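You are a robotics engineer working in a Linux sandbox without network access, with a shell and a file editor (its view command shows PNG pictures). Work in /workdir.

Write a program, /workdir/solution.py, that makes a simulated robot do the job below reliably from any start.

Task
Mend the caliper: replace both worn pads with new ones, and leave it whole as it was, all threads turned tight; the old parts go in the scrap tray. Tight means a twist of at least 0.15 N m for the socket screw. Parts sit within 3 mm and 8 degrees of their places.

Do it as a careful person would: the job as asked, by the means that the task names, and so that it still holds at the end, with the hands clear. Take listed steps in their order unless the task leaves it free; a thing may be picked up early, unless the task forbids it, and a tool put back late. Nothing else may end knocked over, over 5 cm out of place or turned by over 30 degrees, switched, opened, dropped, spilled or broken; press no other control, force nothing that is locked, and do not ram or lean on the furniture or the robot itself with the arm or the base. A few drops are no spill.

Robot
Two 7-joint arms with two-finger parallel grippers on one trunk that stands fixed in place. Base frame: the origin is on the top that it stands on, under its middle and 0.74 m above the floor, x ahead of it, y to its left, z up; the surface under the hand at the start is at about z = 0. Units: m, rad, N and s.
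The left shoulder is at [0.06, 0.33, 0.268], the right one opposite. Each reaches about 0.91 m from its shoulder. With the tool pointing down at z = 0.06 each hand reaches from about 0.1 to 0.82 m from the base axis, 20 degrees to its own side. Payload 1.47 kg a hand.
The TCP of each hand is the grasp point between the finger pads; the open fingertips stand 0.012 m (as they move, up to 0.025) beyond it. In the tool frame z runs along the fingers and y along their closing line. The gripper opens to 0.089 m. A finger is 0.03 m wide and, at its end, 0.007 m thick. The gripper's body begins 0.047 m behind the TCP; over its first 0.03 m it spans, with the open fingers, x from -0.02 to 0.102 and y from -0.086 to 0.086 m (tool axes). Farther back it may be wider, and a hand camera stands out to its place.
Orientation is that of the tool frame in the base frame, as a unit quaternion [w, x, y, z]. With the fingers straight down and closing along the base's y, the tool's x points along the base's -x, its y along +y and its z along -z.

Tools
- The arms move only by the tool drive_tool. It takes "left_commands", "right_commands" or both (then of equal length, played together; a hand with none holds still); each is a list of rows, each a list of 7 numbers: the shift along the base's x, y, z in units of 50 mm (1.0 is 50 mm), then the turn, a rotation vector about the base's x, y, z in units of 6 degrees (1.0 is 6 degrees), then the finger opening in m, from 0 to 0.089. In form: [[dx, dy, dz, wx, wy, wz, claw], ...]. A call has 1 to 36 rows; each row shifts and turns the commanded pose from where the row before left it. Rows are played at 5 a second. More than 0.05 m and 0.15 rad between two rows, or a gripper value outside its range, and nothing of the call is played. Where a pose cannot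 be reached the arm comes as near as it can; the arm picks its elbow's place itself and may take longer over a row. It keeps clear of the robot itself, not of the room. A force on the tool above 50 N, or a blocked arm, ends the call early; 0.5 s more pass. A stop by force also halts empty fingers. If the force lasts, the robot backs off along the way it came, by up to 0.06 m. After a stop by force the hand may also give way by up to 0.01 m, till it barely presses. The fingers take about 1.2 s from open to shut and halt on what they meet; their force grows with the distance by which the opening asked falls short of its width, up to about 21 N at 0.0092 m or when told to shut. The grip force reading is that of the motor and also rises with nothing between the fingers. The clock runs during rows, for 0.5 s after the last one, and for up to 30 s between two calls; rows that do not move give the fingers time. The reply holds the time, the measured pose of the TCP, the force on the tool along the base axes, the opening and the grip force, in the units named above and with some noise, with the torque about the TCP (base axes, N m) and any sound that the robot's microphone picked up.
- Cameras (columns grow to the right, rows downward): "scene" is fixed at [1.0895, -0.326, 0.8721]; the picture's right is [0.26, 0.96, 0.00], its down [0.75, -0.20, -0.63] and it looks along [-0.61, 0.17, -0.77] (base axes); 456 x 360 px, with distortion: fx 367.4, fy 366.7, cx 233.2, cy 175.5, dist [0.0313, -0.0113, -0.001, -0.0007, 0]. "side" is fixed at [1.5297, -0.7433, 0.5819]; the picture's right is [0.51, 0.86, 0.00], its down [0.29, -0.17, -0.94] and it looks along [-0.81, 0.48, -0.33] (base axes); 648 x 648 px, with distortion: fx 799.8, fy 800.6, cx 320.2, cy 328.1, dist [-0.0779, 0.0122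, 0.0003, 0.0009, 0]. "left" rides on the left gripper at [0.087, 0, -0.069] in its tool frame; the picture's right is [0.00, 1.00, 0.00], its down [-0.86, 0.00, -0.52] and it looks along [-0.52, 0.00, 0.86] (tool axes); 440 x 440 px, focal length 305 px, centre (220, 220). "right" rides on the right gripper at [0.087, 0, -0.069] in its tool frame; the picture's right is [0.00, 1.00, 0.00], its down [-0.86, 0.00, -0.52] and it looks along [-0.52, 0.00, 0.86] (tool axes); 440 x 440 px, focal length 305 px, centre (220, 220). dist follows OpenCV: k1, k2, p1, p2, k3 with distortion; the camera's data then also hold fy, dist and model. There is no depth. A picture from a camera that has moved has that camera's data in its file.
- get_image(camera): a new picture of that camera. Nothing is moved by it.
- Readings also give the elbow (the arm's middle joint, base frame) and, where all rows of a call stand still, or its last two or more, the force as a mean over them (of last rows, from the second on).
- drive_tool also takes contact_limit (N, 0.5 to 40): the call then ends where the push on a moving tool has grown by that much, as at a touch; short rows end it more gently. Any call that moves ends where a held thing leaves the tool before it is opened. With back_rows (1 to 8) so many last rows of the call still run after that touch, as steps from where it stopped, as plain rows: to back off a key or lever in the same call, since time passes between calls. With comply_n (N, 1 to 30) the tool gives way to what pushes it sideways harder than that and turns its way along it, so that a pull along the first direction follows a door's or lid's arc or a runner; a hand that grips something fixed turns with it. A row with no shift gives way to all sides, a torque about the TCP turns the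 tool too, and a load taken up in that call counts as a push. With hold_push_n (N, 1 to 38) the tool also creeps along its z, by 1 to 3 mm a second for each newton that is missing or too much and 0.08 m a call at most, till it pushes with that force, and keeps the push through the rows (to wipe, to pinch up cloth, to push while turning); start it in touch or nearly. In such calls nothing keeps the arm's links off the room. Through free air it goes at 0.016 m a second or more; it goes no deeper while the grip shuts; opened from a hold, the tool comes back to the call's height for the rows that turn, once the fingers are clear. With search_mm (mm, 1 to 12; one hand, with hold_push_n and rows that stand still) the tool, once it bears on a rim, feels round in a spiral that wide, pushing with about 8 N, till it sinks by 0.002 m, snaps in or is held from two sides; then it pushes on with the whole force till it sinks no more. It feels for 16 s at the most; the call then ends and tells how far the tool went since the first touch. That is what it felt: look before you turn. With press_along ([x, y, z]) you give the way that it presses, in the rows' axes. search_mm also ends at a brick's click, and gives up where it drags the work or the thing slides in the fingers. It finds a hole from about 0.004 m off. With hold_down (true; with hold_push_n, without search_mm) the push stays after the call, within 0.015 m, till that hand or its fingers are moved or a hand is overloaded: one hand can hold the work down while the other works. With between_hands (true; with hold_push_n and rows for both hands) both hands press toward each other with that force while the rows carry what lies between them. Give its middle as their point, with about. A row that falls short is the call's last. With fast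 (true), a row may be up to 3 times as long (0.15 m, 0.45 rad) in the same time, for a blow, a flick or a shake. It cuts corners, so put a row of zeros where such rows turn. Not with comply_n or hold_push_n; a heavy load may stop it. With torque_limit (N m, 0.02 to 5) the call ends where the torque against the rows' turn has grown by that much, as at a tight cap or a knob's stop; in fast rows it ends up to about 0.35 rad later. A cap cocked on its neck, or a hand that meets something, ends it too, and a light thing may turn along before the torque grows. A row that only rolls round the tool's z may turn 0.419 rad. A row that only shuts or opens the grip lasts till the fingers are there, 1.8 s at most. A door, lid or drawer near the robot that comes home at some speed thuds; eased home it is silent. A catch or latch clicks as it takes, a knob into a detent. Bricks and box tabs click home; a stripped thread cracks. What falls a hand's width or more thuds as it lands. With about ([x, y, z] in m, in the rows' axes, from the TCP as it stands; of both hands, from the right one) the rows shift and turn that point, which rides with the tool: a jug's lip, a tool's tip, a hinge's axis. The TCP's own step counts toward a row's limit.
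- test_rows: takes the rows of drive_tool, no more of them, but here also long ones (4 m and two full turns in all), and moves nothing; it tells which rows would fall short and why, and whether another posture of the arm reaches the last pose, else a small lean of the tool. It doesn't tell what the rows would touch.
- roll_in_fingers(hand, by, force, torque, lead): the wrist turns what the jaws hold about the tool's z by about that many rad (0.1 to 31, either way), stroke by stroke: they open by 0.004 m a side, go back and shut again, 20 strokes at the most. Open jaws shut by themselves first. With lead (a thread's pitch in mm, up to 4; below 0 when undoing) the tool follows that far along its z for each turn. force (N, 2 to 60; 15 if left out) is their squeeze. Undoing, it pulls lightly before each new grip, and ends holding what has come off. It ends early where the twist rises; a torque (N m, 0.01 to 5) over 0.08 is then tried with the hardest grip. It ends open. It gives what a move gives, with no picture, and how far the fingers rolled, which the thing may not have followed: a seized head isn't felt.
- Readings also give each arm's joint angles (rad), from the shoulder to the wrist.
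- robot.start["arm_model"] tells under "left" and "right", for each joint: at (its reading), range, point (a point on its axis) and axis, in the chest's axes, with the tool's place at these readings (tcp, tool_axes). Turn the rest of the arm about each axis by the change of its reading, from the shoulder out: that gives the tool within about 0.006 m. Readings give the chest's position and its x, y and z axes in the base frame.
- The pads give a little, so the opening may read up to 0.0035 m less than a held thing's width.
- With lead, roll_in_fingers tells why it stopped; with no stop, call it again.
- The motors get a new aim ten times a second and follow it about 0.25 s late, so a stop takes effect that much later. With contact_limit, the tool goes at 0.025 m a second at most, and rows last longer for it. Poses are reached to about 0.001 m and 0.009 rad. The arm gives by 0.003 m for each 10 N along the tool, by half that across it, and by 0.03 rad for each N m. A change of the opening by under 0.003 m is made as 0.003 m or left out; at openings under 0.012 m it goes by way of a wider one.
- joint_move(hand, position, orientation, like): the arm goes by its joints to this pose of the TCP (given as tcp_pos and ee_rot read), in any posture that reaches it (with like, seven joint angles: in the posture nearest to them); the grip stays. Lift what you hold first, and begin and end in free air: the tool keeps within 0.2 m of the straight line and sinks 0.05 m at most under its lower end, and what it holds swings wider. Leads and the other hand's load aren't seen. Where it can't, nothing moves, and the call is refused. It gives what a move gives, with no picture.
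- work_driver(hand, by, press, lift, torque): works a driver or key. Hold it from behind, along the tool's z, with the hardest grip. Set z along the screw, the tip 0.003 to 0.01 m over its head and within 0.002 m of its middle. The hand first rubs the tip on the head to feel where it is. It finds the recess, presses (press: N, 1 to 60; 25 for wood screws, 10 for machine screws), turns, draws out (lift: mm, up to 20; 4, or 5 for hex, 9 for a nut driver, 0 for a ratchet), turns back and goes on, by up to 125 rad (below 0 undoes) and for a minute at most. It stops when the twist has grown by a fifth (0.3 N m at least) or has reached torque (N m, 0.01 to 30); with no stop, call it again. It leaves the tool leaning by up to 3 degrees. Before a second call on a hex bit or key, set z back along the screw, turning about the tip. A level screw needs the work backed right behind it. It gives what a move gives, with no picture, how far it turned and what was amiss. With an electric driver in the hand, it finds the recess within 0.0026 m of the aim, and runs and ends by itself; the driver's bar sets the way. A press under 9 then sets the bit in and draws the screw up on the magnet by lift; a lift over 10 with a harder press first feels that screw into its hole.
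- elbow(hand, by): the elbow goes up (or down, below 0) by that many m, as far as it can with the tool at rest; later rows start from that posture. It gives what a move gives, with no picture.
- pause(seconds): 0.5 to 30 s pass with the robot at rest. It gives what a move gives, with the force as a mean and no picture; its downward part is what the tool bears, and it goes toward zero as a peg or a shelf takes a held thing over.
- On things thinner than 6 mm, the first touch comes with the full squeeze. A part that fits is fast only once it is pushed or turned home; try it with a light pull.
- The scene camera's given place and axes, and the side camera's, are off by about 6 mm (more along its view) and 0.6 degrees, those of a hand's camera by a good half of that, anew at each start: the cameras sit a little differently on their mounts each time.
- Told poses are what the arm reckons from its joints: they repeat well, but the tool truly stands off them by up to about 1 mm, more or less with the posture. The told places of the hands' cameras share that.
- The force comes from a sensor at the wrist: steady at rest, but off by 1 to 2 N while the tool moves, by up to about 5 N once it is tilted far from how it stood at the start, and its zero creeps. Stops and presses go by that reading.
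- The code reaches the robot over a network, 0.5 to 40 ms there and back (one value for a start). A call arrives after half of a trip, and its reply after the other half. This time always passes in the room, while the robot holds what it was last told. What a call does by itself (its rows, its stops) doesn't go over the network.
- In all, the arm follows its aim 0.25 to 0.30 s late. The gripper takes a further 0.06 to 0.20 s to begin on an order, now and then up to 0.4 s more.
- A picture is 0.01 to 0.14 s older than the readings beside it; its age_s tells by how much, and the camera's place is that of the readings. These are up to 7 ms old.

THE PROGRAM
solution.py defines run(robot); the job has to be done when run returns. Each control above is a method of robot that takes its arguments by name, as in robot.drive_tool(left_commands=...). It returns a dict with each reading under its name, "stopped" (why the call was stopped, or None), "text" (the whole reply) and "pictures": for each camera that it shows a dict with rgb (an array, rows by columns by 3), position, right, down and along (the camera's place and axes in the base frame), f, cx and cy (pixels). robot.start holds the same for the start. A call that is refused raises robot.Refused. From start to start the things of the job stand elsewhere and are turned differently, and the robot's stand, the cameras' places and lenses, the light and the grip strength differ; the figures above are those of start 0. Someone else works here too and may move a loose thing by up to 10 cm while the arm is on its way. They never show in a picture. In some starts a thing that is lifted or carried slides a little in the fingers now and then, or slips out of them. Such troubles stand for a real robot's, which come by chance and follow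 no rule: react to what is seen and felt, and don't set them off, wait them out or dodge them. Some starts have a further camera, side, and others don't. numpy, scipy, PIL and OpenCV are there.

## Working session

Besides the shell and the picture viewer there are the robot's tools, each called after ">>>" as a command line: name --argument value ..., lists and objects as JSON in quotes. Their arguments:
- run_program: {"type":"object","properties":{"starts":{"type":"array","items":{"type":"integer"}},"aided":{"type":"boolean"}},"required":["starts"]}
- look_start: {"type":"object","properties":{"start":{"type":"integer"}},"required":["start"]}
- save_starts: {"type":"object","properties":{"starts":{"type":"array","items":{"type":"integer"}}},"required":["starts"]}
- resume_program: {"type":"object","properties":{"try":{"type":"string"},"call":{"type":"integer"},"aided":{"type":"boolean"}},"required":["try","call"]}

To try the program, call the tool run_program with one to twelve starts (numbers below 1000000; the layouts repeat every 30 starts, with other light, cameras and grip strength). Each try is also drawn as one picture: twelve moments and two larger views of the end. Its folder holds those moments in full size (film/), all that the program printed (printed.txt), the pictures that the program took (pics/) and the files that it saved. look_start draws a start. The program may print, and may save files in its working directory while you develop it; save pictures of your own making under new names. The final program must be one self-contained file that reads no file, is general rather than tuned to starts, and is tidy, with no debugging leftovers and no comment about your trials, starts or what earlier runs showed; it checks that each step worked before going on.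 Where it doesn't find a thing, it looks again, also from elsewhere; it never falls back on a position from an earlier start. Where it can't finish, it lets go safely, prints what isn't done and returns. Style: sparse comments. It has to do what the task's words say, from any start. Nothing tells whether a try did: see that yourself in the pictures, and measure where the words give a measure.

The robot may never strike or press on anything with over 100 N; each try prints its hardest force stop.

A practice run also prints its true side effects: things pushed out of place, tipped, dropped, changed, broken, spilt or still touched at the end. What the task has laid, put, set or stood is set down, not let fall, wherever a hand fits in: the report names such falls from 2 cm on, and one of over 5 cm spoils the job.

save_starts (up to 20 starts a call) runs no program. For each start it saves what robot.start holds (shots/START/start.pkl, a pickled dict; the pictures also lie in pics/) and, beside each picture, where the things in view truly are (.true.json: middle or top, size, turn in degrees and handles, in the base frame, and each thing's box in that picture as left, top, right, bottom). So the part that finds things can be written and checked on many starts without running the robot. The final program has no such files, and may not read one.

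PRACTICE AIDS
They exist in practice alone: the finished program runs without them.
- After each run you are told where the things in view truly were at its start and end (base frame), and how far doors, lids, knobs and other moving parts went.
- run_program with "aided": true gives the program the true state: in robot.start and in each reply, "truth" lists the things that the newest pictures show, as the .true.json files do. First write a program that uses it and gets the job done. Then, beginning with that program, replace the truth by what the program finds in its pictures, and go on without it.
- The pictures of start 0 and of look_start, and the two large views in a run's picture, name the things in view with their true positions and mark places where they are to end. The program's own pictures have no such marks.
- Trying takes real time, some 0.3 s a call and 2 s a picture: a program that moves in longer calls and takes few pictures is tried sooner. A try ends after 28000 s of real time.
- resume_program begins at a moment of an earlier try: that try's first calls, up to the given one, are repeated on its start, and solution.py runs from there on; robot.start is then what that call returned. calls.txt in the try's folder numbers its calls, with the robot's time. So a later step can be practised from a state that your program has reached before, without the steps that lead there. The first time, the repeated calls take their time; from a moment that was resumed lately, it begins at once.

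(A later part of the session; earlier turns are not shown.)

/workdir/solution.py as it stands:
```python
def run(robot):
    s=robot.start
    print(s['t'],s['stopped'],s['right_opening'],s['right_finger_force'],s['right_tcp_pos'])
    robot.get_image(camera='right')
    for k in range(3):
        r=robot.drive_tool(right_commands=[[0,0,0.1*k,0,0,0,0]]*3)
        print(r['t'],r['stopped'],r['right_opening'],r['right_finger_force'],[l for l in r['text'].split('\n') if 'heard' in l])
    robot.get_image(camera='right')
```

View /workdir/v/a.png

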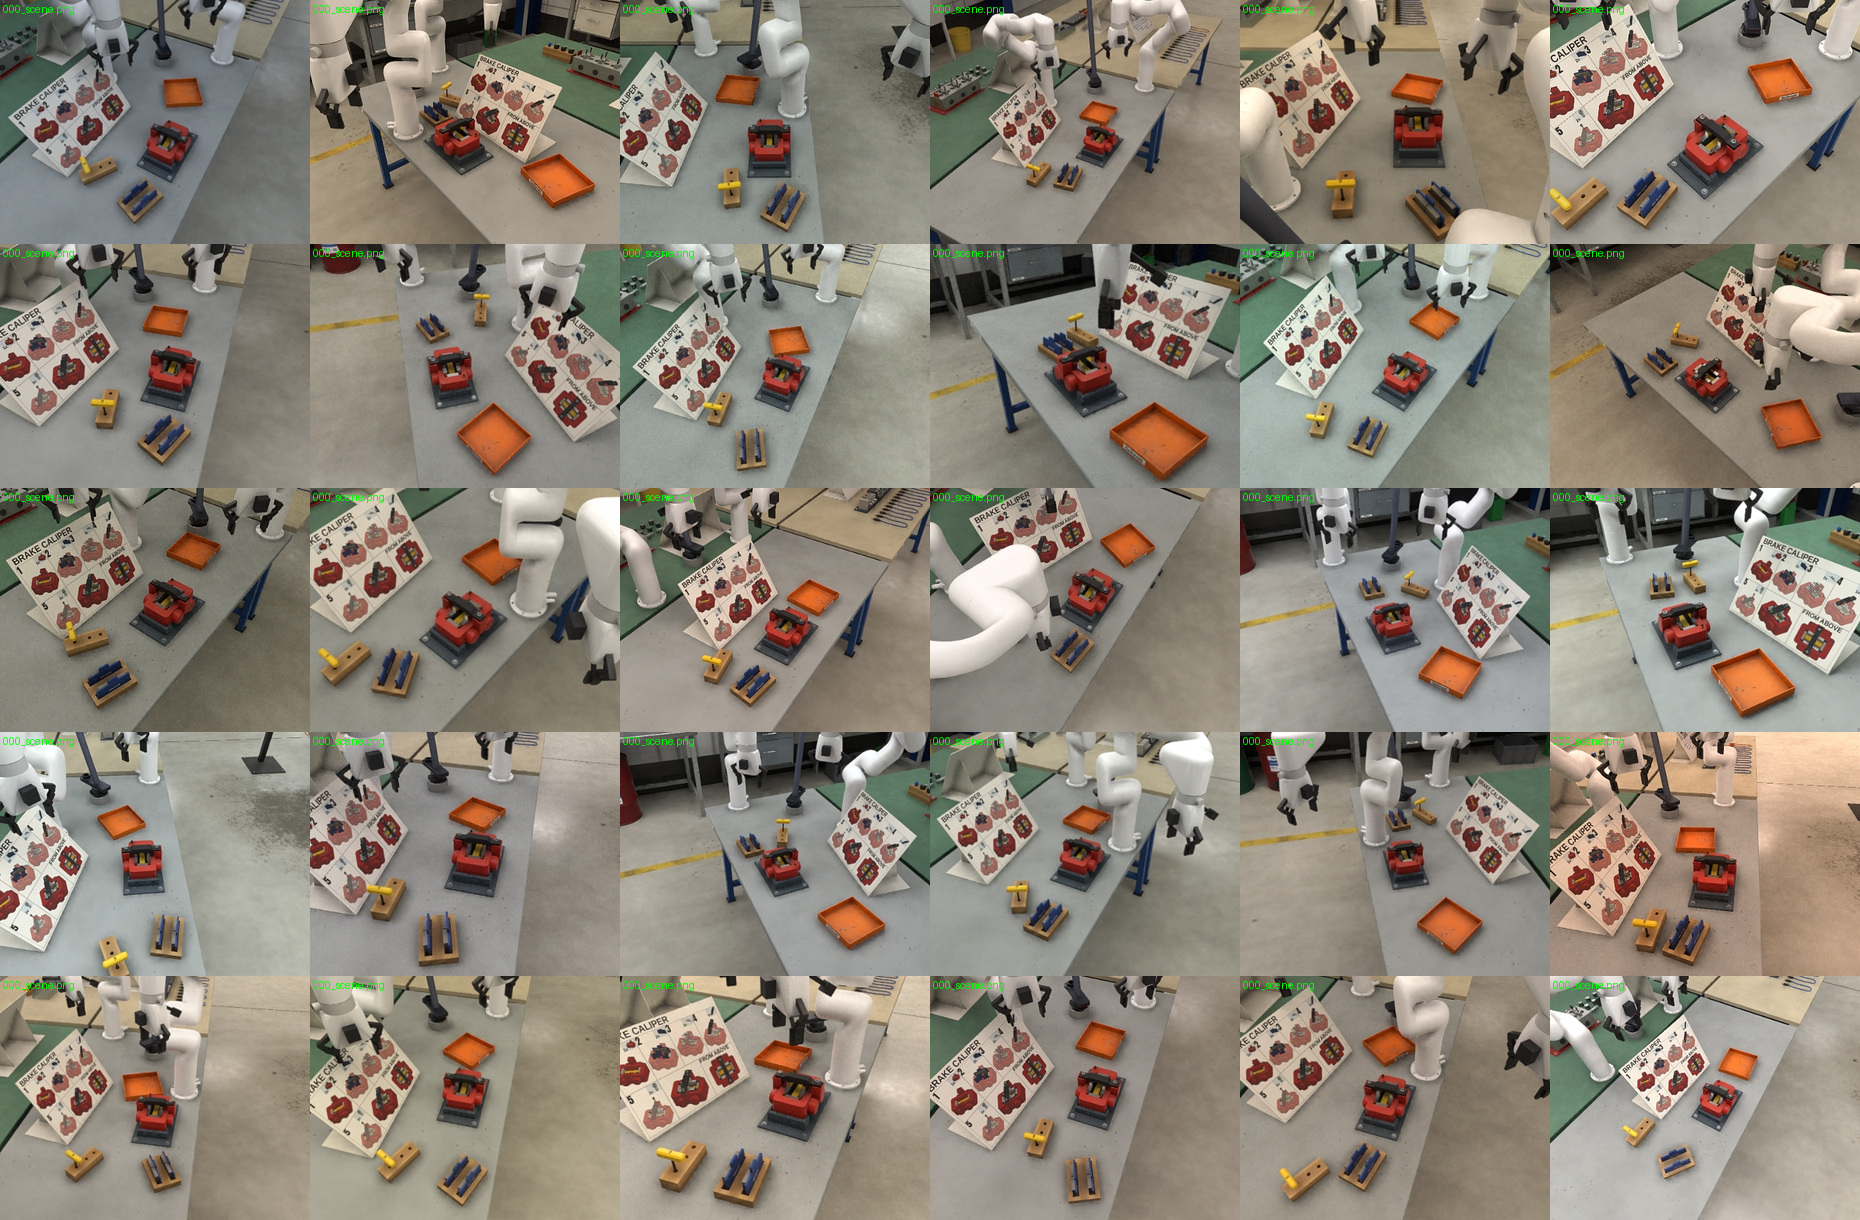

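```bash
cd /workdir && ls && wc -l src/*.py && cat build.py && cat ed.py
```

```text
P0.pkl
base0.py
base1.py
build.py
dev.py
devtail.py
e1.py
e2.py
e3.py
e4.py
e5.py
e6.py
e7.py
e8.py
e_tmp.py
ed.py
final_v1.py
g1.py
g2.py
g3.py
g4.py
g5.py
g6.py
geo.py
lg.sh
lib.py
m1.txt
m2.txt
mc.py
mc_1.pkl
mc_2.pkl
mc_gen.py
mcs.sh
mk.sh
mock.py
mont.py
p1.py
p10.py
p11.py
p12.py
p13.py
p14.py
p15.py
p16.py
p17.py
p18.py
p19.py
p2.py
p20.py
p21.py
p22.py
p3.py
p4.py
p5.py
p6.py
p7.py
p8.py
p9.py
pic.py
pics
runs
shots
solution.py
src
src_v1
src_v2
src_v3
src_v4
src_v5
src_v6
st.py
start0
summ.py
t1.py
t10.py
t11.py
t12.py
t13.py
t14.py
t15.py
t16.py
t17.py
t18.py
t19.py
t2.py
t20.py
t21.py
t22.py
t23.py
t24.py
t25.py
t26.py
t3.py
t30.py
t31.py
t32.py
t33.py
t4.py
t5.py
t6.py
t7.py
t8.py
t9.py
th.sh
v
x1.py
  118 src/10_head.py
  171 src/20_shapes.py
  242 src/30_vision.py
  186 src/40_arm.py
  273 src/50_bench.py
  274 src/60_handling.py
  235 src/65_keeping.py
  204 src/70_screws.py
  143 src/80_job.py
 1846 total
import sys,glob,base64,re
src=''.join(open(f).read() for f in sorted(glob.glob('src/*.py')))
if len(sys.argv)>1 and sys.argv[1]!='final':
    src+=open('devtail.py').read()
    if len(sys.argv)>2: src+='\nBLOB=%r\n'%base64.b64encode(open(sys.argv[2],'rb').read()).decode()
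    src+=open(sys.argv[1]).read()
else:
    src=re.sub(r' as trouble:\n(\s*trace\()',r':\n\1',src)
    src=''.join(l for l in src.splitlines(True) if not re.match(r'\s*trace\(',l))
    assert 'trace' not in src
compile(src,'s','exec'); open('solution.py','w').write(src); print(src.count('\n'),'lines')
def sub(p,old,new):
    p='src/'+p if not p.startswith('./') else p
    s=open(p).read(); assert s.count(old)==1,(p,s.count(old),old); open(p,'w').write(s.replace(old,new))
def between(p,a,b,new):
    p='src/'+p; s=open(p).read(); i=s.index(a); j=s.index(b,i) if b else len(s); open(p,'w').write(s[:i]+new+s[j:])
```

```bash
cd /workdir && cat src/10_head.py src/20_shapes.py
```

```text
"""Replaces both brake pads of a caliper: screws, bar, springs and pads out, then all back in."""
import copy
import itertools
from collections import namedtuple
from contextlib import suppress
from functools import cache, cached_property, partial

import cv2
import numpy as np
from scipy.optimize import least_squares
from scipy.spatial.transform import Rotation

X, Y, Z = np.eye(3)
MM = 0.001
rad = np.radians
norm = np.linalg.norm


# ---------------------------------------------------------------- poses

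def turn(vector):
    return cv2.Rodrigues(np.asarray(vector, float))[0]


def turn_of(R):
    return cv2.Rodrigues(np.ascontiguousarray(R[:3, :3]))[0].ravel()


def pose(p=(0, 0, 0), R=None):
    T = np.eye(4)
    T[:3, 3] = p
    if R is not None:
        T[:3, :3] = R
    return T


def spin(vector):
    return pose(R=turn(vector))


def flat(x, y, yaw, z=0.0):
    return pose((x, y, z), turn(Z * yaw))


def inv(T):
    return pose(-T[:3, :3].T @ T[:3, 3], T[:3, :3].T)


def at(T, points):
    return np.asarray(points, float) @ T[:3, :3].T + T[:3, 3]


def yaw_of(T):
    return np.arctan2(T[1, 0], T[0, 0])


def wrap(angle):
    return (angle + np.pi) % (2 * np.pi) - np.pi


def nudged(T, twist):
    """T shifted by twist[:3] and turned by twist[3:] about its own origin, in the outer axes."""
    return pose(T[:3, 3] + twist[:3], turn(twist[3:]) @ T[:3, :3])


def gap_between(A, B):
    return np.r_[B[:3, 3] - A[:3, 3], turn_of(B[:3, :3] @ A[:3, :3].T)]


def raised(T, height):
    return pose(Z * height) @ T


def upright(T):
    return T[2, 2] > np.cos(rad(12))


DOWN = np.diag([-1.0, 1.0, -1.0, 1.0])
CORNERS = np.array(list(itertools.product((-1, 1), repeat=3)))


def box(x0, x1, y0, y1, z0, z1):
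    """A box from its bounds in mm, as (pose of its middle, half sizes)."""
    lo, hi = np.array([x0, y0, z0]) * MM, np.array([x1, y1, z1]) * MM
    return pose((lo + hi) / 2), np.abs(hi - lo) / 2


def placed(T, boxes):
    return [(T @ B, half) for B, half in boxes]


def grown(boxes, margin):
    return [(B, half + margin) for B, half in boxes]


def in_boxes(boxes, points):
    """The points in each box's own frame (box, axis, point), and the boxes' half sizes."""
    frames, halves = (np.array(column) for column in zip(*boxes))
    back = frames[:, :3, :3].transpose(0, 2, 1)
    return back @ np.transpose(points) - back @ frames[:, :3, 3:], halves[..., None]


def clearance(balls, boxes):
    """The least gap between any of the balls (x, y, z, radius) and any of the boxes."""
    points, halves = in_boxes(boxes, balls[:, :3])
    d = np.abs(points) - halves
    return (norm(np.maximum(d, 0), axis=1) + np.minimum(d.max(1), 0) - balls[:, 3]).min()


def hidden(eye, points, boxes):
    """Which points lie behind one of the boxes, seen from eye."""
    local, halves = in_boxes(boxes, np.vstack([eye, points]))
    eye, rays = local[..., :1], local[..., 1:] - local[..., :1] + 1e-12
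    halves = np.maximum(halves - 0.6 * MM, 0.1 * MM)
    a, b = (-halves - eye) / rays, (halves - eye) / rays
    near, far = np.minimum(a, b).max(1), np.maximum(a, b).min(1)
    return ((near < far) & (near < 1) & (far > 0)).any(0)


# ---------------------------------------------------------------- shapes (mm)

def line(a, b, count, aside=0.0):
    """Points on a straight edge, each with the edge's direction and how far aside it shows, from wherever it is seen."""
    a, b = np.array(a, float), np.array(b, float)
    along = (b - a) / norm(b - a)
    return np.c_[np.linspace(a + 1.2 * along, b - 1.2 * along, count), np.tile(np.r_[along, aside], (count, 1))]


def rod(bottom, top, radius, count):
    return np.vstack([line((0, 0, bottom), (0, 0, top), count, aside) for aside in (-radius, radius)])


def outline(corners, counts):
    return np.vstack([line(a, b, n) for a, b, n in zip(corners, corners[1:], counts) if n])


def frame(x, y, z, nx, ny):
    return outline([(-x, -y, z), (x, -y, z), (x, y, z), (-x, y, z), (-x, -y, z)], (nx, ny, nx, ny))


def ring(x, y, z, radius, count=16):
    c, s = np.cos(np.arange(count) * 2 * np.pi / count), np.sin(np.arange(count) * 2 * np.pi / count)
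    return np.c_[x + radius * c, y + radius * s, z + 0 * c, -s, c, 0 * c, 0 * c]


def mirrored(axes, *edges):
    edges = np.vstack(edges)
    for axis in axes:
        edges = np.vstack([edges, edges * (1 - 2 * (np.arange(7) % 3 == 'xy'.index(axis)))])
    return edges


def twinned(axes, *blocks):
    blocks = list(blocks)
    for k in (2 * 'xy'.index(axis) for axis in axes):
        blocks += [b[:k] + (-b[k + 1], -b[k]) + b[k + 2:] for b in blocks if b[k] != -b[k + 1]]
    return blocks


# bounds of hue (degrees), saturation and brightness against the bench's
TINTS = {
    'red': ((-8, 10), (0.42, 2), (0.15, 9)),
    'orange': ((13, 26), (0.55, 2), (0.5, 9)),
    'yellow': ((38, 56), (0.45, 2), (0.6, 9)),
    'wood': ((25, 37), (0.3, 0.65), (0.3, 9)),
    'brown': ((11, 25), (0.42, 0.75), (0.15, 1.05)),
    'blue': ((212, 240), (0.35, 2), (0.12, 9)),
    'slate': ((195, 235), (0.08, 0.4), (0.15, 0.8)),
    'black': ((-99, 399), (-1, 0.3), (-1, 0.62)),
    'white': ((-99, 399), (-1, 0.14), (1.1, 9)),
}
TINT = {name: k for k, name in enumerate(TINTS)}


class Shape:
    """Boxes for clearance and hiding, sharp edges for fitting and coloured dots for searching."""

    def __init__(self, blocks, edges, pitch=8.0):
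        self.boxes = [box(*b[:6]) for b in blocks]
        self.edges = np.vstack(edges) * [MM, MM, MM, 1, 1, 1, MM]
        self.corners = np.vstack([at(B, CORNERS * half) for B, half in self.boxes])
        self.middle = (self.corners.min(0) + self.corners.max(0)) / 2
        dots = [np.zeros((0, 4))]
        for b in (b for b in blocks if len(b) > 6):
            lo, hi = np.array(b[0:6:2], float), np.array(b[1:6:2], float)
            counts = np.maximum(np.round((hi - lo) / pitch), 1).astype(int)
            grid = [l + (h - l) * (np.arange(n) + 0.5) / n for l, h, n in zip(lo, hi, counts)]
            for axis, bound in itertools.product(range(3), (lo, hi)):
                face = grid[:axis] + [[bound[axis]]] + grid[axis + 1:]
                dots.append(list(itertools.product(*face, [TINT[b[6]]])))
        dots = np.vstack(dots)
        self.dots, self.tints = dots[:, :3] * MM, dots[:, 3].astype(int)

    def joined(self, other, T):
        """This shape with another one standing at T in it."""
        both = copy.copy(self)
        both.boxes = self.boxes + placed(T, other.boxes)
        moved = np.c_[at(T, other.edges[:, :3]), other.edges[:, 3:6] @ T[:3, :3].T, other.edges[:, 6]]
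        both.edges = np.vstack([self.edges, moved])
        both.dots, both.tints = np.vstack([self.dots, at(T, other.dots)]), np.r_[self.tints, other.tints]
        return both

    def resting(self, T):
        """The pose, turned like T, in which it touches the bench with its middle over the origin."""
        T = pose(R=T[:3, :3]) @ pose(-self.middle)
        return raised(T, -at(T, self.corners)[:, 2].min())

    def lying(self, angle):
        """The resting pose in which it is tipped by that many degrees about its longer level axis."""
        return self.resting(spin((X, Y)[np.ptp(self.corners[:, :2], axis=0).argmax()] * rad(angle)))


def pad_shape(tint, lining):
    """Origin under the middle of the back plate; the lining faces +y."""
    plate = outline([(0, 2.5, 68), (15, 2.5, 68), (15, 2.5, 52), (52, 2.5, 52), (52, 2.5, 0), (0, 2.5, 0)],
                    (5, 4, 10, 12, 10))
    return Shape(
        [(-52, 52, -2.5, 2.5, 0, 52, tint), (-15, 15, -2.5, 2.5, 52, 68, tint), (-42, 42, 2.5, lining, 3, 49)],
        [mirrored('xy', plate),
         mirrored('x', outline([(1, lining, 49), (42.2, lining, 49), (42.2, lining, 3), (1, lining, 3)], (8, 6, 4)))], 5.0)


# x runs along the pads and y along the bar; the origin is on the bench
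CALIPER = Shape(
    twinned('xy', (-127, 127, -80, 80, 0, 6, 'slate'), (-96, 96, -58, 58, 6, 36, 'slate'),
            (-81, 81, 30, 49, 30, 84.5, 'red'), (55, 81, -30, 30, 30, 84.5, 'red'),
            (20, 52, 49, 68, 42, 74, 'red'), (-17, 17, 45, 76, 45, 108.8, 'red'),
            (14, 17, 45, 76, 108.8, 114.6), (-17, 17, 73, 76, 108.8, 114.6),
            (43.2, 54.6, -20.3, 20.3, 40, 85.3), (-43, 43, -9, 9, 30, 72), (66, 76, 33, 43, 84, 100)),
    [mirrored('x', outline([(43.2, -20.3, 85.3), (54.6, -20.3, 85.3), (54.6, 20.3, 85.3), (43.2, 20.3, 85.3),
                            (43.2, -20.3, 85.3)], (5, 14, 5, 14)), line((81.7, -36, 84.1), (81.7, 36, 84.1), 16)),
     mirrored('xy', line((20, 49.5, 84.1), (68, 49.5, 84.1), 10), line((17, 46, 114.6), (17, 74, 114.6), 10)),
     mirrored('y', line((-50, 29.7, 85.1), (50, 29.7, 85.1), 20), line((-13, 76, 114.6), (13, 76, 114.6), 10),
              ring(0, 58, 108.8, 4.7))], 14.0)
BAR = Shape(
    twinned('y', (-12, 12, -71, 71, 0, 11.3, 'black'), (-12, 12, -32, 32, 11.3, 19.5, 'black'),
            (-12, 12, 32, 37, 11.3, 15.4)),
    [mirrored('xy', outline([(0, 32.1, 19.5), (12, 32.1, 19.5), (12, 0, 19.5)], (4, 10)),
              outline([(0, 42, 11.3), (12, 42, 11.3), (12, 71, 11.3), (0, 71, 11.3)], (4, 8, 4)),
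              outline([(12, 0, 0), (12, 71, 0), (0, 71, 0)], (12, 4)))])
SCREW = Shape(
    [(-4.6, 4.6, -4.6, 4.6, 0, 8), (-1, 1, -6.4, 6.4, 0, 8), (-2.8, 2.8, -2.8, 2.8, -20, 0)],
    [ring(0, 0, 8, 6.4, 20), ring(0, 0, 0, 6.4, 12), rod(0, 8, 6.4, 3), rod(-20, 0, 3.9, 8)])
SPRING = Shape(
    twinned('x', (-17.6, 17.6, -5.2, 5.2, 0, 18), (17.6, 40, -6.6, 6.6, -0.4, 1.2)),
    [frame(17.6, 5.25, 18, 10, 4), mirrored('y', line((-17, 5.25, 0), (17, 5.25, 0), 6)),
     mirrored('xy', outline([(17.6, 5.25, 18), (17.6, 5.25, 1.2), (17.6, 6.6, 1.2), (40.1, 6.6, 1.2), (40.1, 0, 1.2)],
                            (5, 0, 7, 3)))])
WORN_PAD, NEW_PAD = pad_shape('brown', 7.5), pad_shape('blue', 13.8)
# origin at the tip; the handle lies along x
KEY = Shape(
    [(-34.5, 34.5, -5, 5, 79, 90), (-31, 31, -8.8, 8.8, 79, 90, 'yellow'), (-31, 31, -5, 5, 75, 95, 'yellow'),
     (-2.6, 2.6, -2.6, 2.6, 0, 75)],
    [frame(31.3, 5.05, 95, 18, 6), rod(1, 60, 3.25, 14),
     mirrored('y', line((-31, 9, 90.4), (31, 9, 90.4), 16), line((-31, 9, 78.7), (31, 9, 78.7), 10),
              line((-31, 5, 74.6), (31, 5, 74.6), 10)),
     mirrored('x', line((35, -5, 90.4), (35, 5, 90.4), 6), line((35, -5, 78.7), (35, 5, 78.7), 6),
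              line((3, -2.3, 0), (3, 2.3, 0), 6))], 6.0)
HOLDER = Shape(
    [(-65.8, 65.8, -24.9, 24.9, 0, 35.8, 'wood')],
    [frame(65.9, 25, 35.8, 20, 10), frame(65.9, 25, 0, 12, 6),
     ring(-35, 0, 35.8, 5.1, 12), ring(11.4, 0, 35.8, 5.4, 12), ring(47.2, 0, 35.8, 5.4, 12)], 12.0)
RACK = Shape(
    twinned('xy', (-66, 66, 34.7, 48, 0, 25.8, 'wood'), (-66, 66, -14.7, 14.7, 0, 25.8, 'wood'),
            (54.3, 66, 14.7, 34.7, 0, 25.8, 'wood'), (-66, 66, -48, 48, 0, 5.8)),
    [frame(66.1, 48.1, 25.8, 20, 16), frame(66.1, 48.1, 0, 12, 10),
     mirrored('y', frame(54.3, 10, 25.8, 14, 5) + [0, 24.7, 0, 0, 0, 0, 0])], 12.0)
TRAY = Shape(
    twinned('xy', (-85, 85, -85, 85, 0, 4, 'orange'), (-85, 85, 80, 85, 4, 30, 'orange'),
            (80, 85, -80, 80, 4, 30, 'orange')),
    [frame(85, 85, 30, 20, 20), frame(85, 85, 0, 12, 12)], 22.0)
BOARD = Shape(
    [(-210, 210, 0, 4, 0, 302), (-190, -115, 0, 0, 158, 178, 'red'), (-75, 25, 0, 0, 25, 52, 'red'),
     (72, 88, 0, 0, 25, 95, 'red'), (165, 180, 0, 0, 25, 95, 'red'), (30, 200, 0, 0, 275, 295, 'white'),
     (-200, 200, 0, 0, 132, 148, 'white'), (42, 66, 0, 0, 10, 120, 'white'), (186, 206, 0, 0, 10, 120, 'white')],
    [outline([(-210, 0, 0), (210, 0, 0), (210, 0, 302), (-210, 0, 302), (-210, 0, 0)], (30, 24, 30, 24))], 14.0)
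LEAFLET = Shape([(-210, 210, -92, 96, 0, 2), (-3, 3, -20, 80, 0, 120)],
                [line((-210, -92, 0), (210, -92, 0), 2)]).joined(
    BOARD, pose((0, -0.096, 0.003), turn(X * -0.524)))

BAR_SEAT = pose((0, 0, 0.109))
SCREWS_IN_BAR = [pose((0, s * 0.058, 0.011)) for s in (-1, 1)]
SCREW_SEATS = [raised(BAR_SEAT @ T, 0.0075) for T in SCREWS_IN_BAR]
LOOSE_HEADS = [box(*b) for b in twinned('y', (-8, 8, 50, 66, 11, 30))]
SPRING_SEATS = [pose((0, s * 0.0241, 0.09)) for s in (-1, 1)]
PAD_SEATS = [flat(0, -0.0243, 0, 0.038), flat(0, 0.0243, np.pi, 0.038)]
NEW_PAD_SEATS = [T @ pose(Y * -0.4 * MM) for T in PAD_SEATS]
PADS_IN_RACK = [pose((0, s * 0.0247 - 0.00625, 0.0058), turn(X * -0.075)) for s in (-1, 1)]
KEY_IN_HOLDER = flat(-0.035, 0, np.pi / 2, 0.006)
```

```bash
cd /workdir && cat src/30_vision.py src/40_arm.py
```

```text
# ---------------------------------------------------------------- pictures

def camera_pose(picture):
    u, _, vt = np.linalg.svd(np.c_[picture['right'], picture['down'], picture['along']])
    return pose(picture['position'], u @ vt)


class View:
    """One picture with its camera's pose and the boxes of the hand that may hide things in it."""

    def __init__(self, picture, mount=np.eye(4), blinds=()):
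        self.rgb = np.asarray(picture['rgb'])[..., :3]
        self.told = camera_pose(picture)
        self.camera = self.told @ mount
        self.focal = float(picture['f']), float(picture.get('fy', picture['f']))
        self.centre = float(picture['cx']) - 0.5, float(picture['cy']) - 0.5
        self.dist = [float(k) for k in picture.get('dist', (0, 0))[:2]]
        self.size = np.array(self.rgb.shape[1::-1])
        self.blinds = list(blinds)
        self.tone = cv2.GaussianBlur(np.sqrt(self.rgb.astype(np.float32) / 255 + 0.02), (0, 0), 0.7)

    def pixels(self, x, y, z):
        """Columns and rows of points given in the camera's frame."""
        z = np.maximum(z, 1e-3)
        x, y = np.clip(x / z, -1.5, 1.5), np.clip(y / z, -1.5, 1.5)
        if any(self.dist):
            r2 = x * x + y * y
            bulge = 1 + r2 * (self.dist[0] + self.dist[1] * r2)
            x, y = x * bulge, y * bulge
        return x * self.focal[0] + self.centre[0], y * self.focal[1] + self.centre[1]

    def project(self, points, camera=None):
        return np.transpose(self.pixels(*at(inv(self.camera if camera is None else camera), points).T))

    def inside(self, uv, rim=3):
        return ((uv > rim) & (uv < self.size - 1 - rim)).all(-1)

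    def read(self, maps, layers, points, shifts):
        """For each shift of the points, the values of their layers there and which of them are in the picture."""
        to_camera, (width, height) = inv(self.camera), self.size.tolist()
        u, v = self.pixels(*(np.float32(at(to_camera, points).T[:, None])
                             + np.float32(to_camera[:3, :3] @ shifts.T)[..., None]))
        inside = (u > 1) & (u < width - 2) & (v > 1) & (v < height - 2)
        cells = ((v + 0.5).astype(np.int32) + np.int32(layers * height)) * width + (u + 0.5).astype(np.int32)
        return maps.take(cells, mode='clip'), inside

    @cached_property
    def tint_maps(self):
        """For each tint, how well each pixel suits it, from 0 to 255."""
        rgb = cv2.GaussianBlur(self.rgb.astype(np.float32), (0, 0), 0.8) + 2
        plain = (rgb.max(2) < 1.35 * rgb.min(2)) & (rgb.mean(2) > 60)
        rgb = rgb / np.median(rgb[plain] if plain.any() else rgb.reshape(-1, 3), axis=0)
        hue, *rest = cv2.split(cv2.cvtColor(rgb.astype(np.float32), cv2.COLOR_RGB2HSV))
        planes = [(hue + 60) % 360 - 60] + rest
        return np.array([np.uint8(255 * np.prod([np.clip(np.minimum(plane - lo, hi - plane) / blur + 0.5, 0, 1)
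                                                 for plane, (lo, hi), blur in zip(planes, bounds, (6, 0.1, 0.15))], 0))
                         for bounds in TINTS.values()])

    @cached_property
    def edge_maps(self):
        """For eight directions, the distance in eighths of a pixel to an edge that runs across it."""
        gx, gy = (cv2.Sobel(self.tone, -1, *d, scale=1 / 8) for d in ((1, 0), (0, 1)))
        xx, xy, yy = (gx * gx).sum(2), (gx * gy).sum(2), (gy * gy).sum(2)
        strength, angle = np.sqrt(xx + yy), 0.5 * np.arctan2(2 * xy, xx - yy)
        v, u = np.indices(strength.shape, np.float32)
        sides = [cv2.remap(strength, u + s * np.cos(angle), v + s * np.sin(angle), cv2.INTER_LINEAR) for s in (-1, 1)]
        crest = (strength >= np.maximum(*sides)) & (strength > 0.014)
        edges = [crest & (np.abs(np.cos(angle - k * np.pi / 8)) > np.cos(0.3)) for k in range(8)]
        return np.array([np.uint8(np.minimum(cv2.distanceTransform(np.uint8(~edge), cv2.DIST_L2, 3), 31) * 8 + 0.5)
                         for edge in edges])

    def without(self, boxes):
        """This view with all clues wiped out where the boxes show."""
        mask, view = np.zeros(self.rgb.shape[:2], np.uint8), copy.copy(self)
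        for B, half in boxes:
            cv2.fillConvexPoly(mask, cv2.convexHull(np.int32(self.project(at(B, CORNERS * half)))), 255)
        view.tint_maps, view.edge_maps = self.tint_maps & ~mask, self.edge_maps | mask
        return view

    def edges_of(self, shape, T, others):
        """The shape's edge points that show, with their pixels and the normals there."""
        points, ways = at(T, shape.edges[:, :3]), shape.edges[:, 3:6] @ T[:3, :3].T
        sides = np.cross(ways, points - self.camera[:3, 3])
        points = points + sides * shape.edges[:, 6:] / (norm(sides, axis=1, keepdims=True) + 1e-9)
        shows = ~hidden(self.camera[:3, 3], points, placed(T, shape.boxes) + others + self.blinds)
        uv = self.project(points[shows])
        along = self.project(points[shows] + ways[shows] * MM) - uv
        normals = along[:, ::-1] * [-1, 1] / (norm(along, axis=1, keepdims=True) + 1e-9)
        return points[shows], uv, normals

    def edge_offsets(self, uv, normals, radius):
        """How far along each normal the likeliest edge lies, and a weight for it."""
        steps = np.arange(-radius - 1, radius + 1.01, 0.25)
        probe = (uv[:, None] + normals[:, None] * steps[:, None]).astype(np.float32)
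        tone = cv2.remap(self.tone, probe[..., 0], probe[..., 1], cv2.INTER_CUBIC)
        rise, steps = norm(tone[:, 4:] - tone[:, :-4], axis=2), steps[3:-3]
        before, mid, after = rise[:, :-2], rise[:, 1:-1], rise[:, 2:]
        merit = (mid >= before) * (mid > after) * np.minimum(mid, 0.12) * np.exp(-0.85 * (steps / radius) ** 2)
        best = np.arange(len(uv)), merit.argmax(1)
        fine = 0.125 * (before - after)[best] / np.minimum((before - 2 * mid + after)[best], -1e-9)
        found = (merit[best] > 0) & (mid[best] > 0.015) & self.inside(uv)
        return steps[best[1]] + np.clip(fine, -0.25, 0.25), found * np.minimum(mid[best] / 0.06, 1)


def grid(a, b, span, step):
    """Shifts on a square lattice in the plane of the directions a and b."""
    ticks = np.arange(-round(span / step), round(span / step) + 1) * step
    return (ticks[:, None, None] * a + ticks[:, None] * b).reshape(-1, 3)


def thinned(count, most):
    return np.linspace(0, count - 1, min(count, most)).astype(int)


def scan(shape, poses, shifts, views, others=(), blur=2 * MM):
    """The best of the poses, each tried with each shift, by edges and colours; with its score from 0 to 1."""
    best, middle = (-1, poses[0]), poses[0][:3, 3]
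    views = [view for view in views if view.inside(view.project(middle), -250)]
    for T in poses:
        total, count = np.zeros((2, 2, len(shifts)))
        for view in views:
            points, _, normals = view.edges_of(shape, T, list(others))
            layers = np.round(np.arctan2(normals[:, 1], normals[:, 0]) / (np.pi / 8)).astype(int) % 8
            reach = np.clip(blur * view.focal[0] / norm(middle - view.camera[:3, 3]), 1, 8)
            clues = [(view.edge_maps, layers, points, np.exp(-0.5 * (np.arange(256) / 8 / reach) ** 2))]
            if len(shape.dots):
                dots = at(T, shape.dots)
                shows = ~hidden(view.camera[:3, 3], dots, placed(T, shape.boxes) + list(others) + view.blinds)
                clues.append((view.tint_maps, shape.tints[shows], dots[shows], np.arange(256) / 255))
            for k, (maps, layers, points, worth) in enumerate(clues):
                some = thinned(len(points), 120)
                values, inside = view.read(maps, layers[some], points[some], shifts)
                total[k] += (np.float32(worth).take(values) * inside).sum(1)
                count[k] += inside.sum(1)
        scores = (total / (count + 12))[:2 if len(shape.dots) else 1].mean(0)
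        if scores.max() > best[0]:
            best = scores.max(), pose(T[:3, 3] + shifts[scores.argmax()], T[:3, :3])
    return best


def refine(shape, T, views, spread, others=(), axes=None, radii=(4, 3, 2.5, 2, 1.5, 1.5)):
    """Fits the edges. The pose may move by about spread (3 shifts, 3 turns) in the frame axes.

    Gives the pose and the share of the edge points that lie on an edge."""
    axes = flat(*T[:2, 3], yaw_of(T), T[2, 3]) if axes is None else axes
    start, twist, share = T, np.zeros(6), 0.0
    for radius in radii:
        A, b, hits = [np.diag(1 / np.asarray(spread))], [-twist / spread], []
        for view in views:
            points, uv, normals = view.edges_of(shape, T, list(others))
            if not view.inside(uv).any():
                continue
            offsets, weights = view.edge_offsets(uv, normals, radius)
            hits += list(((np.abs(offsets) < 0.9) & (weights > 0.3))[view.inside(uv)])
            ways = [np.tile(w, (len(uv), 1)) for w in axes[:3, :3].T]
            ways += [np.cross(w, points - axes[:3, 3]) for w in ways]
            slopes = np.array([((view.project(points + w * 1e-5) - uv) * normals).sum(1) / 1e-5 for w in ways]).T
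            weights = np.sqrt(weights / (1 + (offsets / (0.35 * radius)) ** 2)) / 0.7
            A.append(slopes * weights[:, None])
            b.append(offsets * weights)
        twist = twist + np.linalg.lstsq(np.vstack(A), np.concatenate(b), rcond=None)[0]
        T = axes @ nudged(np.eye(4), twist) @ inv(axes) @ start
        share = sum(hits) / (len(hits) + 5)
    return T, share


def spread_of(x, y, z, rx, ry, rz):
    """A spread from mm and degrees."""
    return np.r_[np.array([x, y, z]) * MM, rad([rx, ry, rz])]


STANDING = spread_of(5, 5, 0.4, 0.15, 0.15, 4)


def yawed(T, angles):
    return [nudged(T, np.r_[0, 0, 0, 0, 0, a]) for a in rad(angles)]


def search(shape, poses, views, span, others=()):
    """Finds a thing that stands on the bench within span of one of the poses."""
    _, T = scan(shape, poses, grid(X, Y, span, 6 * MM), views, others, 4 * MM)
    return scan(shape, yawed(T, np.arange(-8, 9, 2)), grid(X, Y, 7.5 * MM, 1.5 * MM), views, others, 1.2 * MM)


def sight(shape, T, view, spread, others):
    """Fits a shape near the pose T. Gives the pose and the share of its edges that match."""
    _, found = scan(shape, yawed(T, np.degrees(spread[5]) * np.array([0, -1, -0.5, 0.5, 1])),
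                    grid(X, Y, 2 * spread[0], spread[0] / 3), [view], others, spread[0] / 3)
    kept, moved = (refine(shape, start, [view], spread, others, radii=(3, 2.5, 2, 1.5, 1.5)) for start in (T, found))
    return moved if moved[1] > kept[1] + 0.05 else kept


def climb(shape, T, views, others):
    """Fits a shape that may lie any way, from a rough pose. Gives the pose and the share of its edges that match."""
    cube = np.array(list(itertools.product(range(-2, 3), repeat=3)))
    for step in np.array([4, 4, 3, 3, 2, 2, 1.5, 1]) * MM:
        middle = pose(at(T, shape.middle))
        turns = [middle @ spin(way * step * 55) @ inv(middle) @ T for way in np.vstack([0 * X, X, Y, Z, -X, -Y, -Z])]
        _, T = scan(shape, turns, cube * step, views, others, step * 0.8)
    return refine(shape, T, views, spread_of(2, 2, 2, 3, 3, 3), others, pose(at(T, shape.middle)))


def likely_spots(views, tint, height, width, centre, radius):
    """The places on the bench, within radius of centre, where most of a colour shows at that height."""
    x, y = np.meshgrid(*(np.arange(-radius, radius, 0.01) + c for c in centre[:2]))
    total, seen = np.zeros(x.shape), np.full(x.shape, 0.5)
    for view in views:
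        values, inside = view.read(view.tint_maps, TINT[tint], np.c_[x.flat, y.flat, 0 * x.ravel()], Z[None] * height)
        total, seen = total + (values * inside).reshape(x.shape), seen + inside.reshape(x.shape)
    heat, spots = cv2.GaussianBlur(total / seen, (0, 0), width / 0.03), []
    heat[np.hypot(x - centre[0], y - centre[1]) > radius] = -1
    for _ in range(5):
        k = heat.argmax()
        spots.append((x.flat[k], y.flat[k]))
        heat[np.hypot(x - x.flat[k], y - y.flat[k]) < max(0.6 * width, 0.05)] = -1
    return spots


def mount_from(shape, T, views):
    """The hand camera's true pose against its told one, and the pose of the shape, from several views."""
    points = shape.edges[::4, :3]
    targets = []
    for view in views:
        _, own = search(shape, yawed(T, (-10, 0, 10)), [view], 24 * MM)
        own, share = refine(shape, own, [view], spread_of(4, 4, 6, 1, 1, 2), axes=own @ pose(Z * 0.1),
                            radii=(5, 4, 3, 3, 2, 2, 1.5, 1.5))
        if share > 0.5:
            targets.append((view, view.project(at(own, points))))
    if len(targets) < 3:
        return None
    spread = np.r_[spread_of(4, 4, 5, 0.6, 0.6, 0.6), spread_of(30, 30, 0.3, 0.05, 0.05, 20)]

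    def misses(x):
        mount, stand = nudged(np.eye(4), (x * spread)[:6]), nudged(T, (x * spread)[6:])
        return np.concatenate([x] + [0.2 * (view.project(at(stand, points), view.told @ mount) - uv).ravel()
                                     for view, uv in targets])

    x = least_squares(misses, np.zeros(12), loss='soft_l1').x
    if np.sqrt(np.mean(misses(x)[12:] ** 2)) / 0.2 > 1.2:
        return None
    return nudged(np.eye(4), (x * spread)[:6]), nudged(T, (x * spread)[6:])

# ---------------------------------------------------------------- the arm

class Trouble(Exception):
    """A step did not work."""


class Stuck(Trouble):
    """A part does not come out of its place."""


class Unturned(Trouble):
    """A screw does not follow the key."""


OPEN = 0.089
ROBOT = [box(-55, 55, -55, 55, 0, 150), box(-70, 25, -25, 25, 150, 500), box(-140, 0, -25, 25, 500, 1000),
         box(-10, 130, 260, 400, 0, 330), box(-10, 130, -400, -260, 0, 330)]


def tip_at(opening):
    """How far the fingertips stand beyond the TCP."""
    return np.interp(opening, (0.025, 0.04, 0.06, 0.075, 0.089), (0.0253, 0.0243, 0.0214, 0.0177, 0.0125))


@cache
def hand_balls(opening):
    """Balls that fill the fingers, the gripper's body and the camera, in the tool frame."""
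    side, tip = opening / 2 / MM, tip_at(opening) / MM
    finger = [(x, side + 3.3, tip - up, 3.2) for x in (-11.7, -6, 0, 6, 11.7) for up in (3.2, 8, 13)]
    finger += [(x, side + 6, tip - up, 6) for x in (-9, 0, 9) for up in (21, 29, 37)]
    finger += [(x, side + y, tip - up, r) for x in (-6, 6) for y, up, r in ((10, 46, 10), (17, 54, 10), (24, 62, 11))]
    finger += [(0, side / 2 + 32, -60, 20), (0, 25, -85, 32)]
    body = [(-8, 0, -64, 15), (10, 0, -64, 15), (28, 0, -64, 15),
            (0, 0, -125, 52), (0, 0, -175, 47), (83, 0, -82, 30), (60, 0, -110, 28)]
    return np.array(finger + [(x, -y, z, r) for x, y, z, r in finger] + body) * MM


def finger_boxes(opening):
    side, tip = opening / 2 / MM, tip_at(opening) / MM
    blocks = twinned('y', (-17, 17, side - 1.5, side + 9, tip - 45, tip + 1.5),
                     (-17, 17, side, side + 14, tip - 45, tip - 13), (-18, 18, side - 6, side + 40, -80, tip - 37))
    return [box(*b) for b in blocks]


def balls_at(T, balls):
    return np.c_[at(T, balls[:, :3]), balls[:, 3]]


class Arm:
    """One arm: its readings, its kinematics and its moves."""

    def __init__(self, robot, side):
        self.robot, self.side = robot, side
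        model = robot.start['arm_model'][side]
        chest = pose(robot.start['chest position'], np.transpose(robot.start['chest axes']))
        self.zero, self.limits = np.array(model['at']), np.array(model['range'])
        self.points, self.axes = at(chest, model['point']), np.array(model['axis']) @ chest[:3, :3].T
        self.axes /= norm(self.axes, axis=1, keepdims=True)
        self.shoulder = self.points[1]
        self.mount = np.eye(4)
        self.note(robot.start)
        self.home, self.aim, self.claw = self.pose, self.pose, OPEN

    def note(self, reply):
        def reading(name):
            return np.array(reply[f'{self.side}_{name}'], float)

        self.pose = pose(reading('tcp_pos'), Rotation.from_quat(np.roll(reading('ee_rot'), -1)).as_matrix())
        self.joints, self.opening = reading('joint angles'), float(reading('opening'))
        self.force = reading('mean force' if f'{self.side}_mean force' in reply else 'wrist_force')
        self.moment = reading('moment')
        self.stopped = reply['stopped']
        return reply

    def chain(self, joints):
        """The tool's pose and each joint's point and axis at these angles."""
        T, points, axes = np.eye(4), [], []
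        for point, axis, angle in zip(self.points, self.axes, joints - self.zero):
            points.append(T[:3, :3] @ point + T[:3, 3])
            axes.append(T[:3, :3] @ axis)
            R = turn(axis * angle)
            T = T @ pose(point - R @ point, R)
        return T @ self.home, np.array(points), np.array(axes)

    def posture(self, T, seed=None, roll=2.7):
        """Joint angles for the pose T with the elbow up and room to every limit, or None."""
        wrist = at(T, -0.247 * Z) - self.shoulder
        if norm(wrist) > 0.73:
            return None
        if seed is None:
            heading = np.arctan2(wrist[1], wrist[0]) * self.axes[0, 2]
            for bend in (0.8, -0.9):
                seed = np.array([heading, 2 * norm(wrist) - 0.8, 0, 3.4 - 2.8 * norm(wrist), 0, bend, 0])
                own, _, axes = self.chain(seed)
                seed[6] = yaw_of(inv(own) @ T) * (axes[6] @ own[:3, 2])
                joints = self.posture(T, seed, roll)
                if joints is not None:
                    break
            return joints
        joints = np.array(seed, float)
        for _ in range(30):
            own, points, axes = self.chain(joints)
            miss = gap_between(own, T) * [1, 1, 1, 0.3, 0.3, 0.3]
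            J = np.vstack([np.cross(axes, own[:3, 3] - points).T, 0.3 * axes.T, 0.01 * np.eye(7)[2]])
            step = np.linalg.solve(J.T @ J + 1e-5 * np.eye(7), J.T @ np.r_[miss, -0.01 * joints[2]])
            joints += step / max(1, norm(step) / 0.5)
            if norm(step) < 0.005:
                break
        joints[6] = wrap(joints[6])
        lo, hi = self.limits.T + [[0.06], [-0.06]]
        good = norm(miss) < 0.002 and (joints > lo).all() and (joints < hi).all()
        return joints if good and abs(joints[6]) < roll and joints[3] > 0.7 else None

    def link_balls(self, joints):
        tool, points, axes = self.chain(joints)
        wrist, flange = points[4], at(tool, -0.247 * Z)
        root = wrist - axes[4] * (axes[4] @ (wrist - points[3]))
        bracket = self.shoulder - np.sign(self.shoulder[1]) * axes[1] * 0.085
        out = (points[2] - self.shoulder) * 0.42
        way = [bracket, bracket + out, self.shoulder + out, points[2], points[3], root, wrist, flange]
        radii = (0.05, 0.05, 0.051, 0.078, 0.07, 0.058, 0.066)
        return tool, np.array([np.r_[a + (b - a) * k / 4, r] for a, b, r in zip(way, way[1:], radii) for k in range(5)])

    def jump(self, T, joints):
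        """Goes by the joints to the pose T in the given posture."""
        middle = (self.joints + joints) / 2
        if norm(self.chain(middle)[0][:3, 3] - (self.pose + T)[:3, 3] / 2) > 0.17:
            self.jump(self.chain(middle)[0], middle)
            if self.stopped:
                return
        quaternion = np.roll(Rotation.from_matrix(T[:3, :3]).as_quat(), 1)
        try:
            self.note(self.robot.joint_move(hand=self.side, position=T[:3, 3].tolist(),
                                            orientation=quaternion.tolist(), like=list(map(float, joints))))
            self.aim = self.pose if self.stopped else T
        except self.robot.Refused:
            way = [self.aim] + [self.chain(between)[0] for between in np.linspace(self.joints, joints, 12)[1:-1]] + [T]
            self.play([step for A, B in zip(way, way[1:]) for step in self.leg(A, B)])

    def play(self, steps, **options):
        """Plays steps, each a pose and an opening. True if nothing stopped them."""
        for first in range(0, len(steps), 36):
            poses, claws = zip(*steps[first:first + 36])
            rows = [(gap_between(A, B) / np.repeat([0.05, rad(6)], 3)).tolist() + [float(claw)]
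                    for A, B, claw in zip((self.aim,) + poses, poses, claws)]
            self.note(self.robot.drive_tool(**{f'{self.side}_commands': rows}, **options))
            self.aim, self.claw = poses[-1], claws[-1]
            if self.stopped:
                self.aim = self.pose
                return False
        return True

    def leg(self, A, B, step=0.035, claw=None):
        """Steps on the straight way from A to B."""
        gap = gap_between(A, B)
        count = int(np.ceil(max(norm(gap[:3]) / step, norm(gap[3:]) / 0.14, 1e-6) - 1e-9))
        return [(nudged(A, gap * k / count), self.claw if claw is None else claw) for k in range(1, count + 1)]

    def roll(self, A, angle, step=0.4):
        """Steps that turn A about the upright through its TCP."""
        count = int(np.ceil(abs(angle) / step))
        return [(nudged(A, np.r_[0, 0, 0, 0, 0, angle * k / count]), self.claw) for k in range(1, count + 1)]

    def move(self, T, step=0.035, claw=None, **options):
        return self.play(self.leg(self.aim, T, step, claw), **options)

    def grip(self, claw):
        return self.play([(self.aim, claw)] * 2)

    def rest(self):
        return self.play([(self.aim, self.claw)] * 3)

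    def settle(self, T, point, within):
        """Trims the arm's pose until a point that rides with the tool is where T puts it."""
        for _ in range(4):
            miss = at(T, point) - at(self.pose, point)
            if norm(miss[:2]) < within or norm(miss) > 0.006:
                break
            trace('  settle', miss * 1000)
            self.aim = pose(at(self.pose, point) - at(self.aim, point)) @ self.aim
            self.play([(T, self.claw)] * 2)

    def view(self):
        picture = self.robot.get_image(camera=self.side)['pictures'][self.side]
        return View(picture, self.mount, placed(self.pose, finger_boxes(self.opening)))
```

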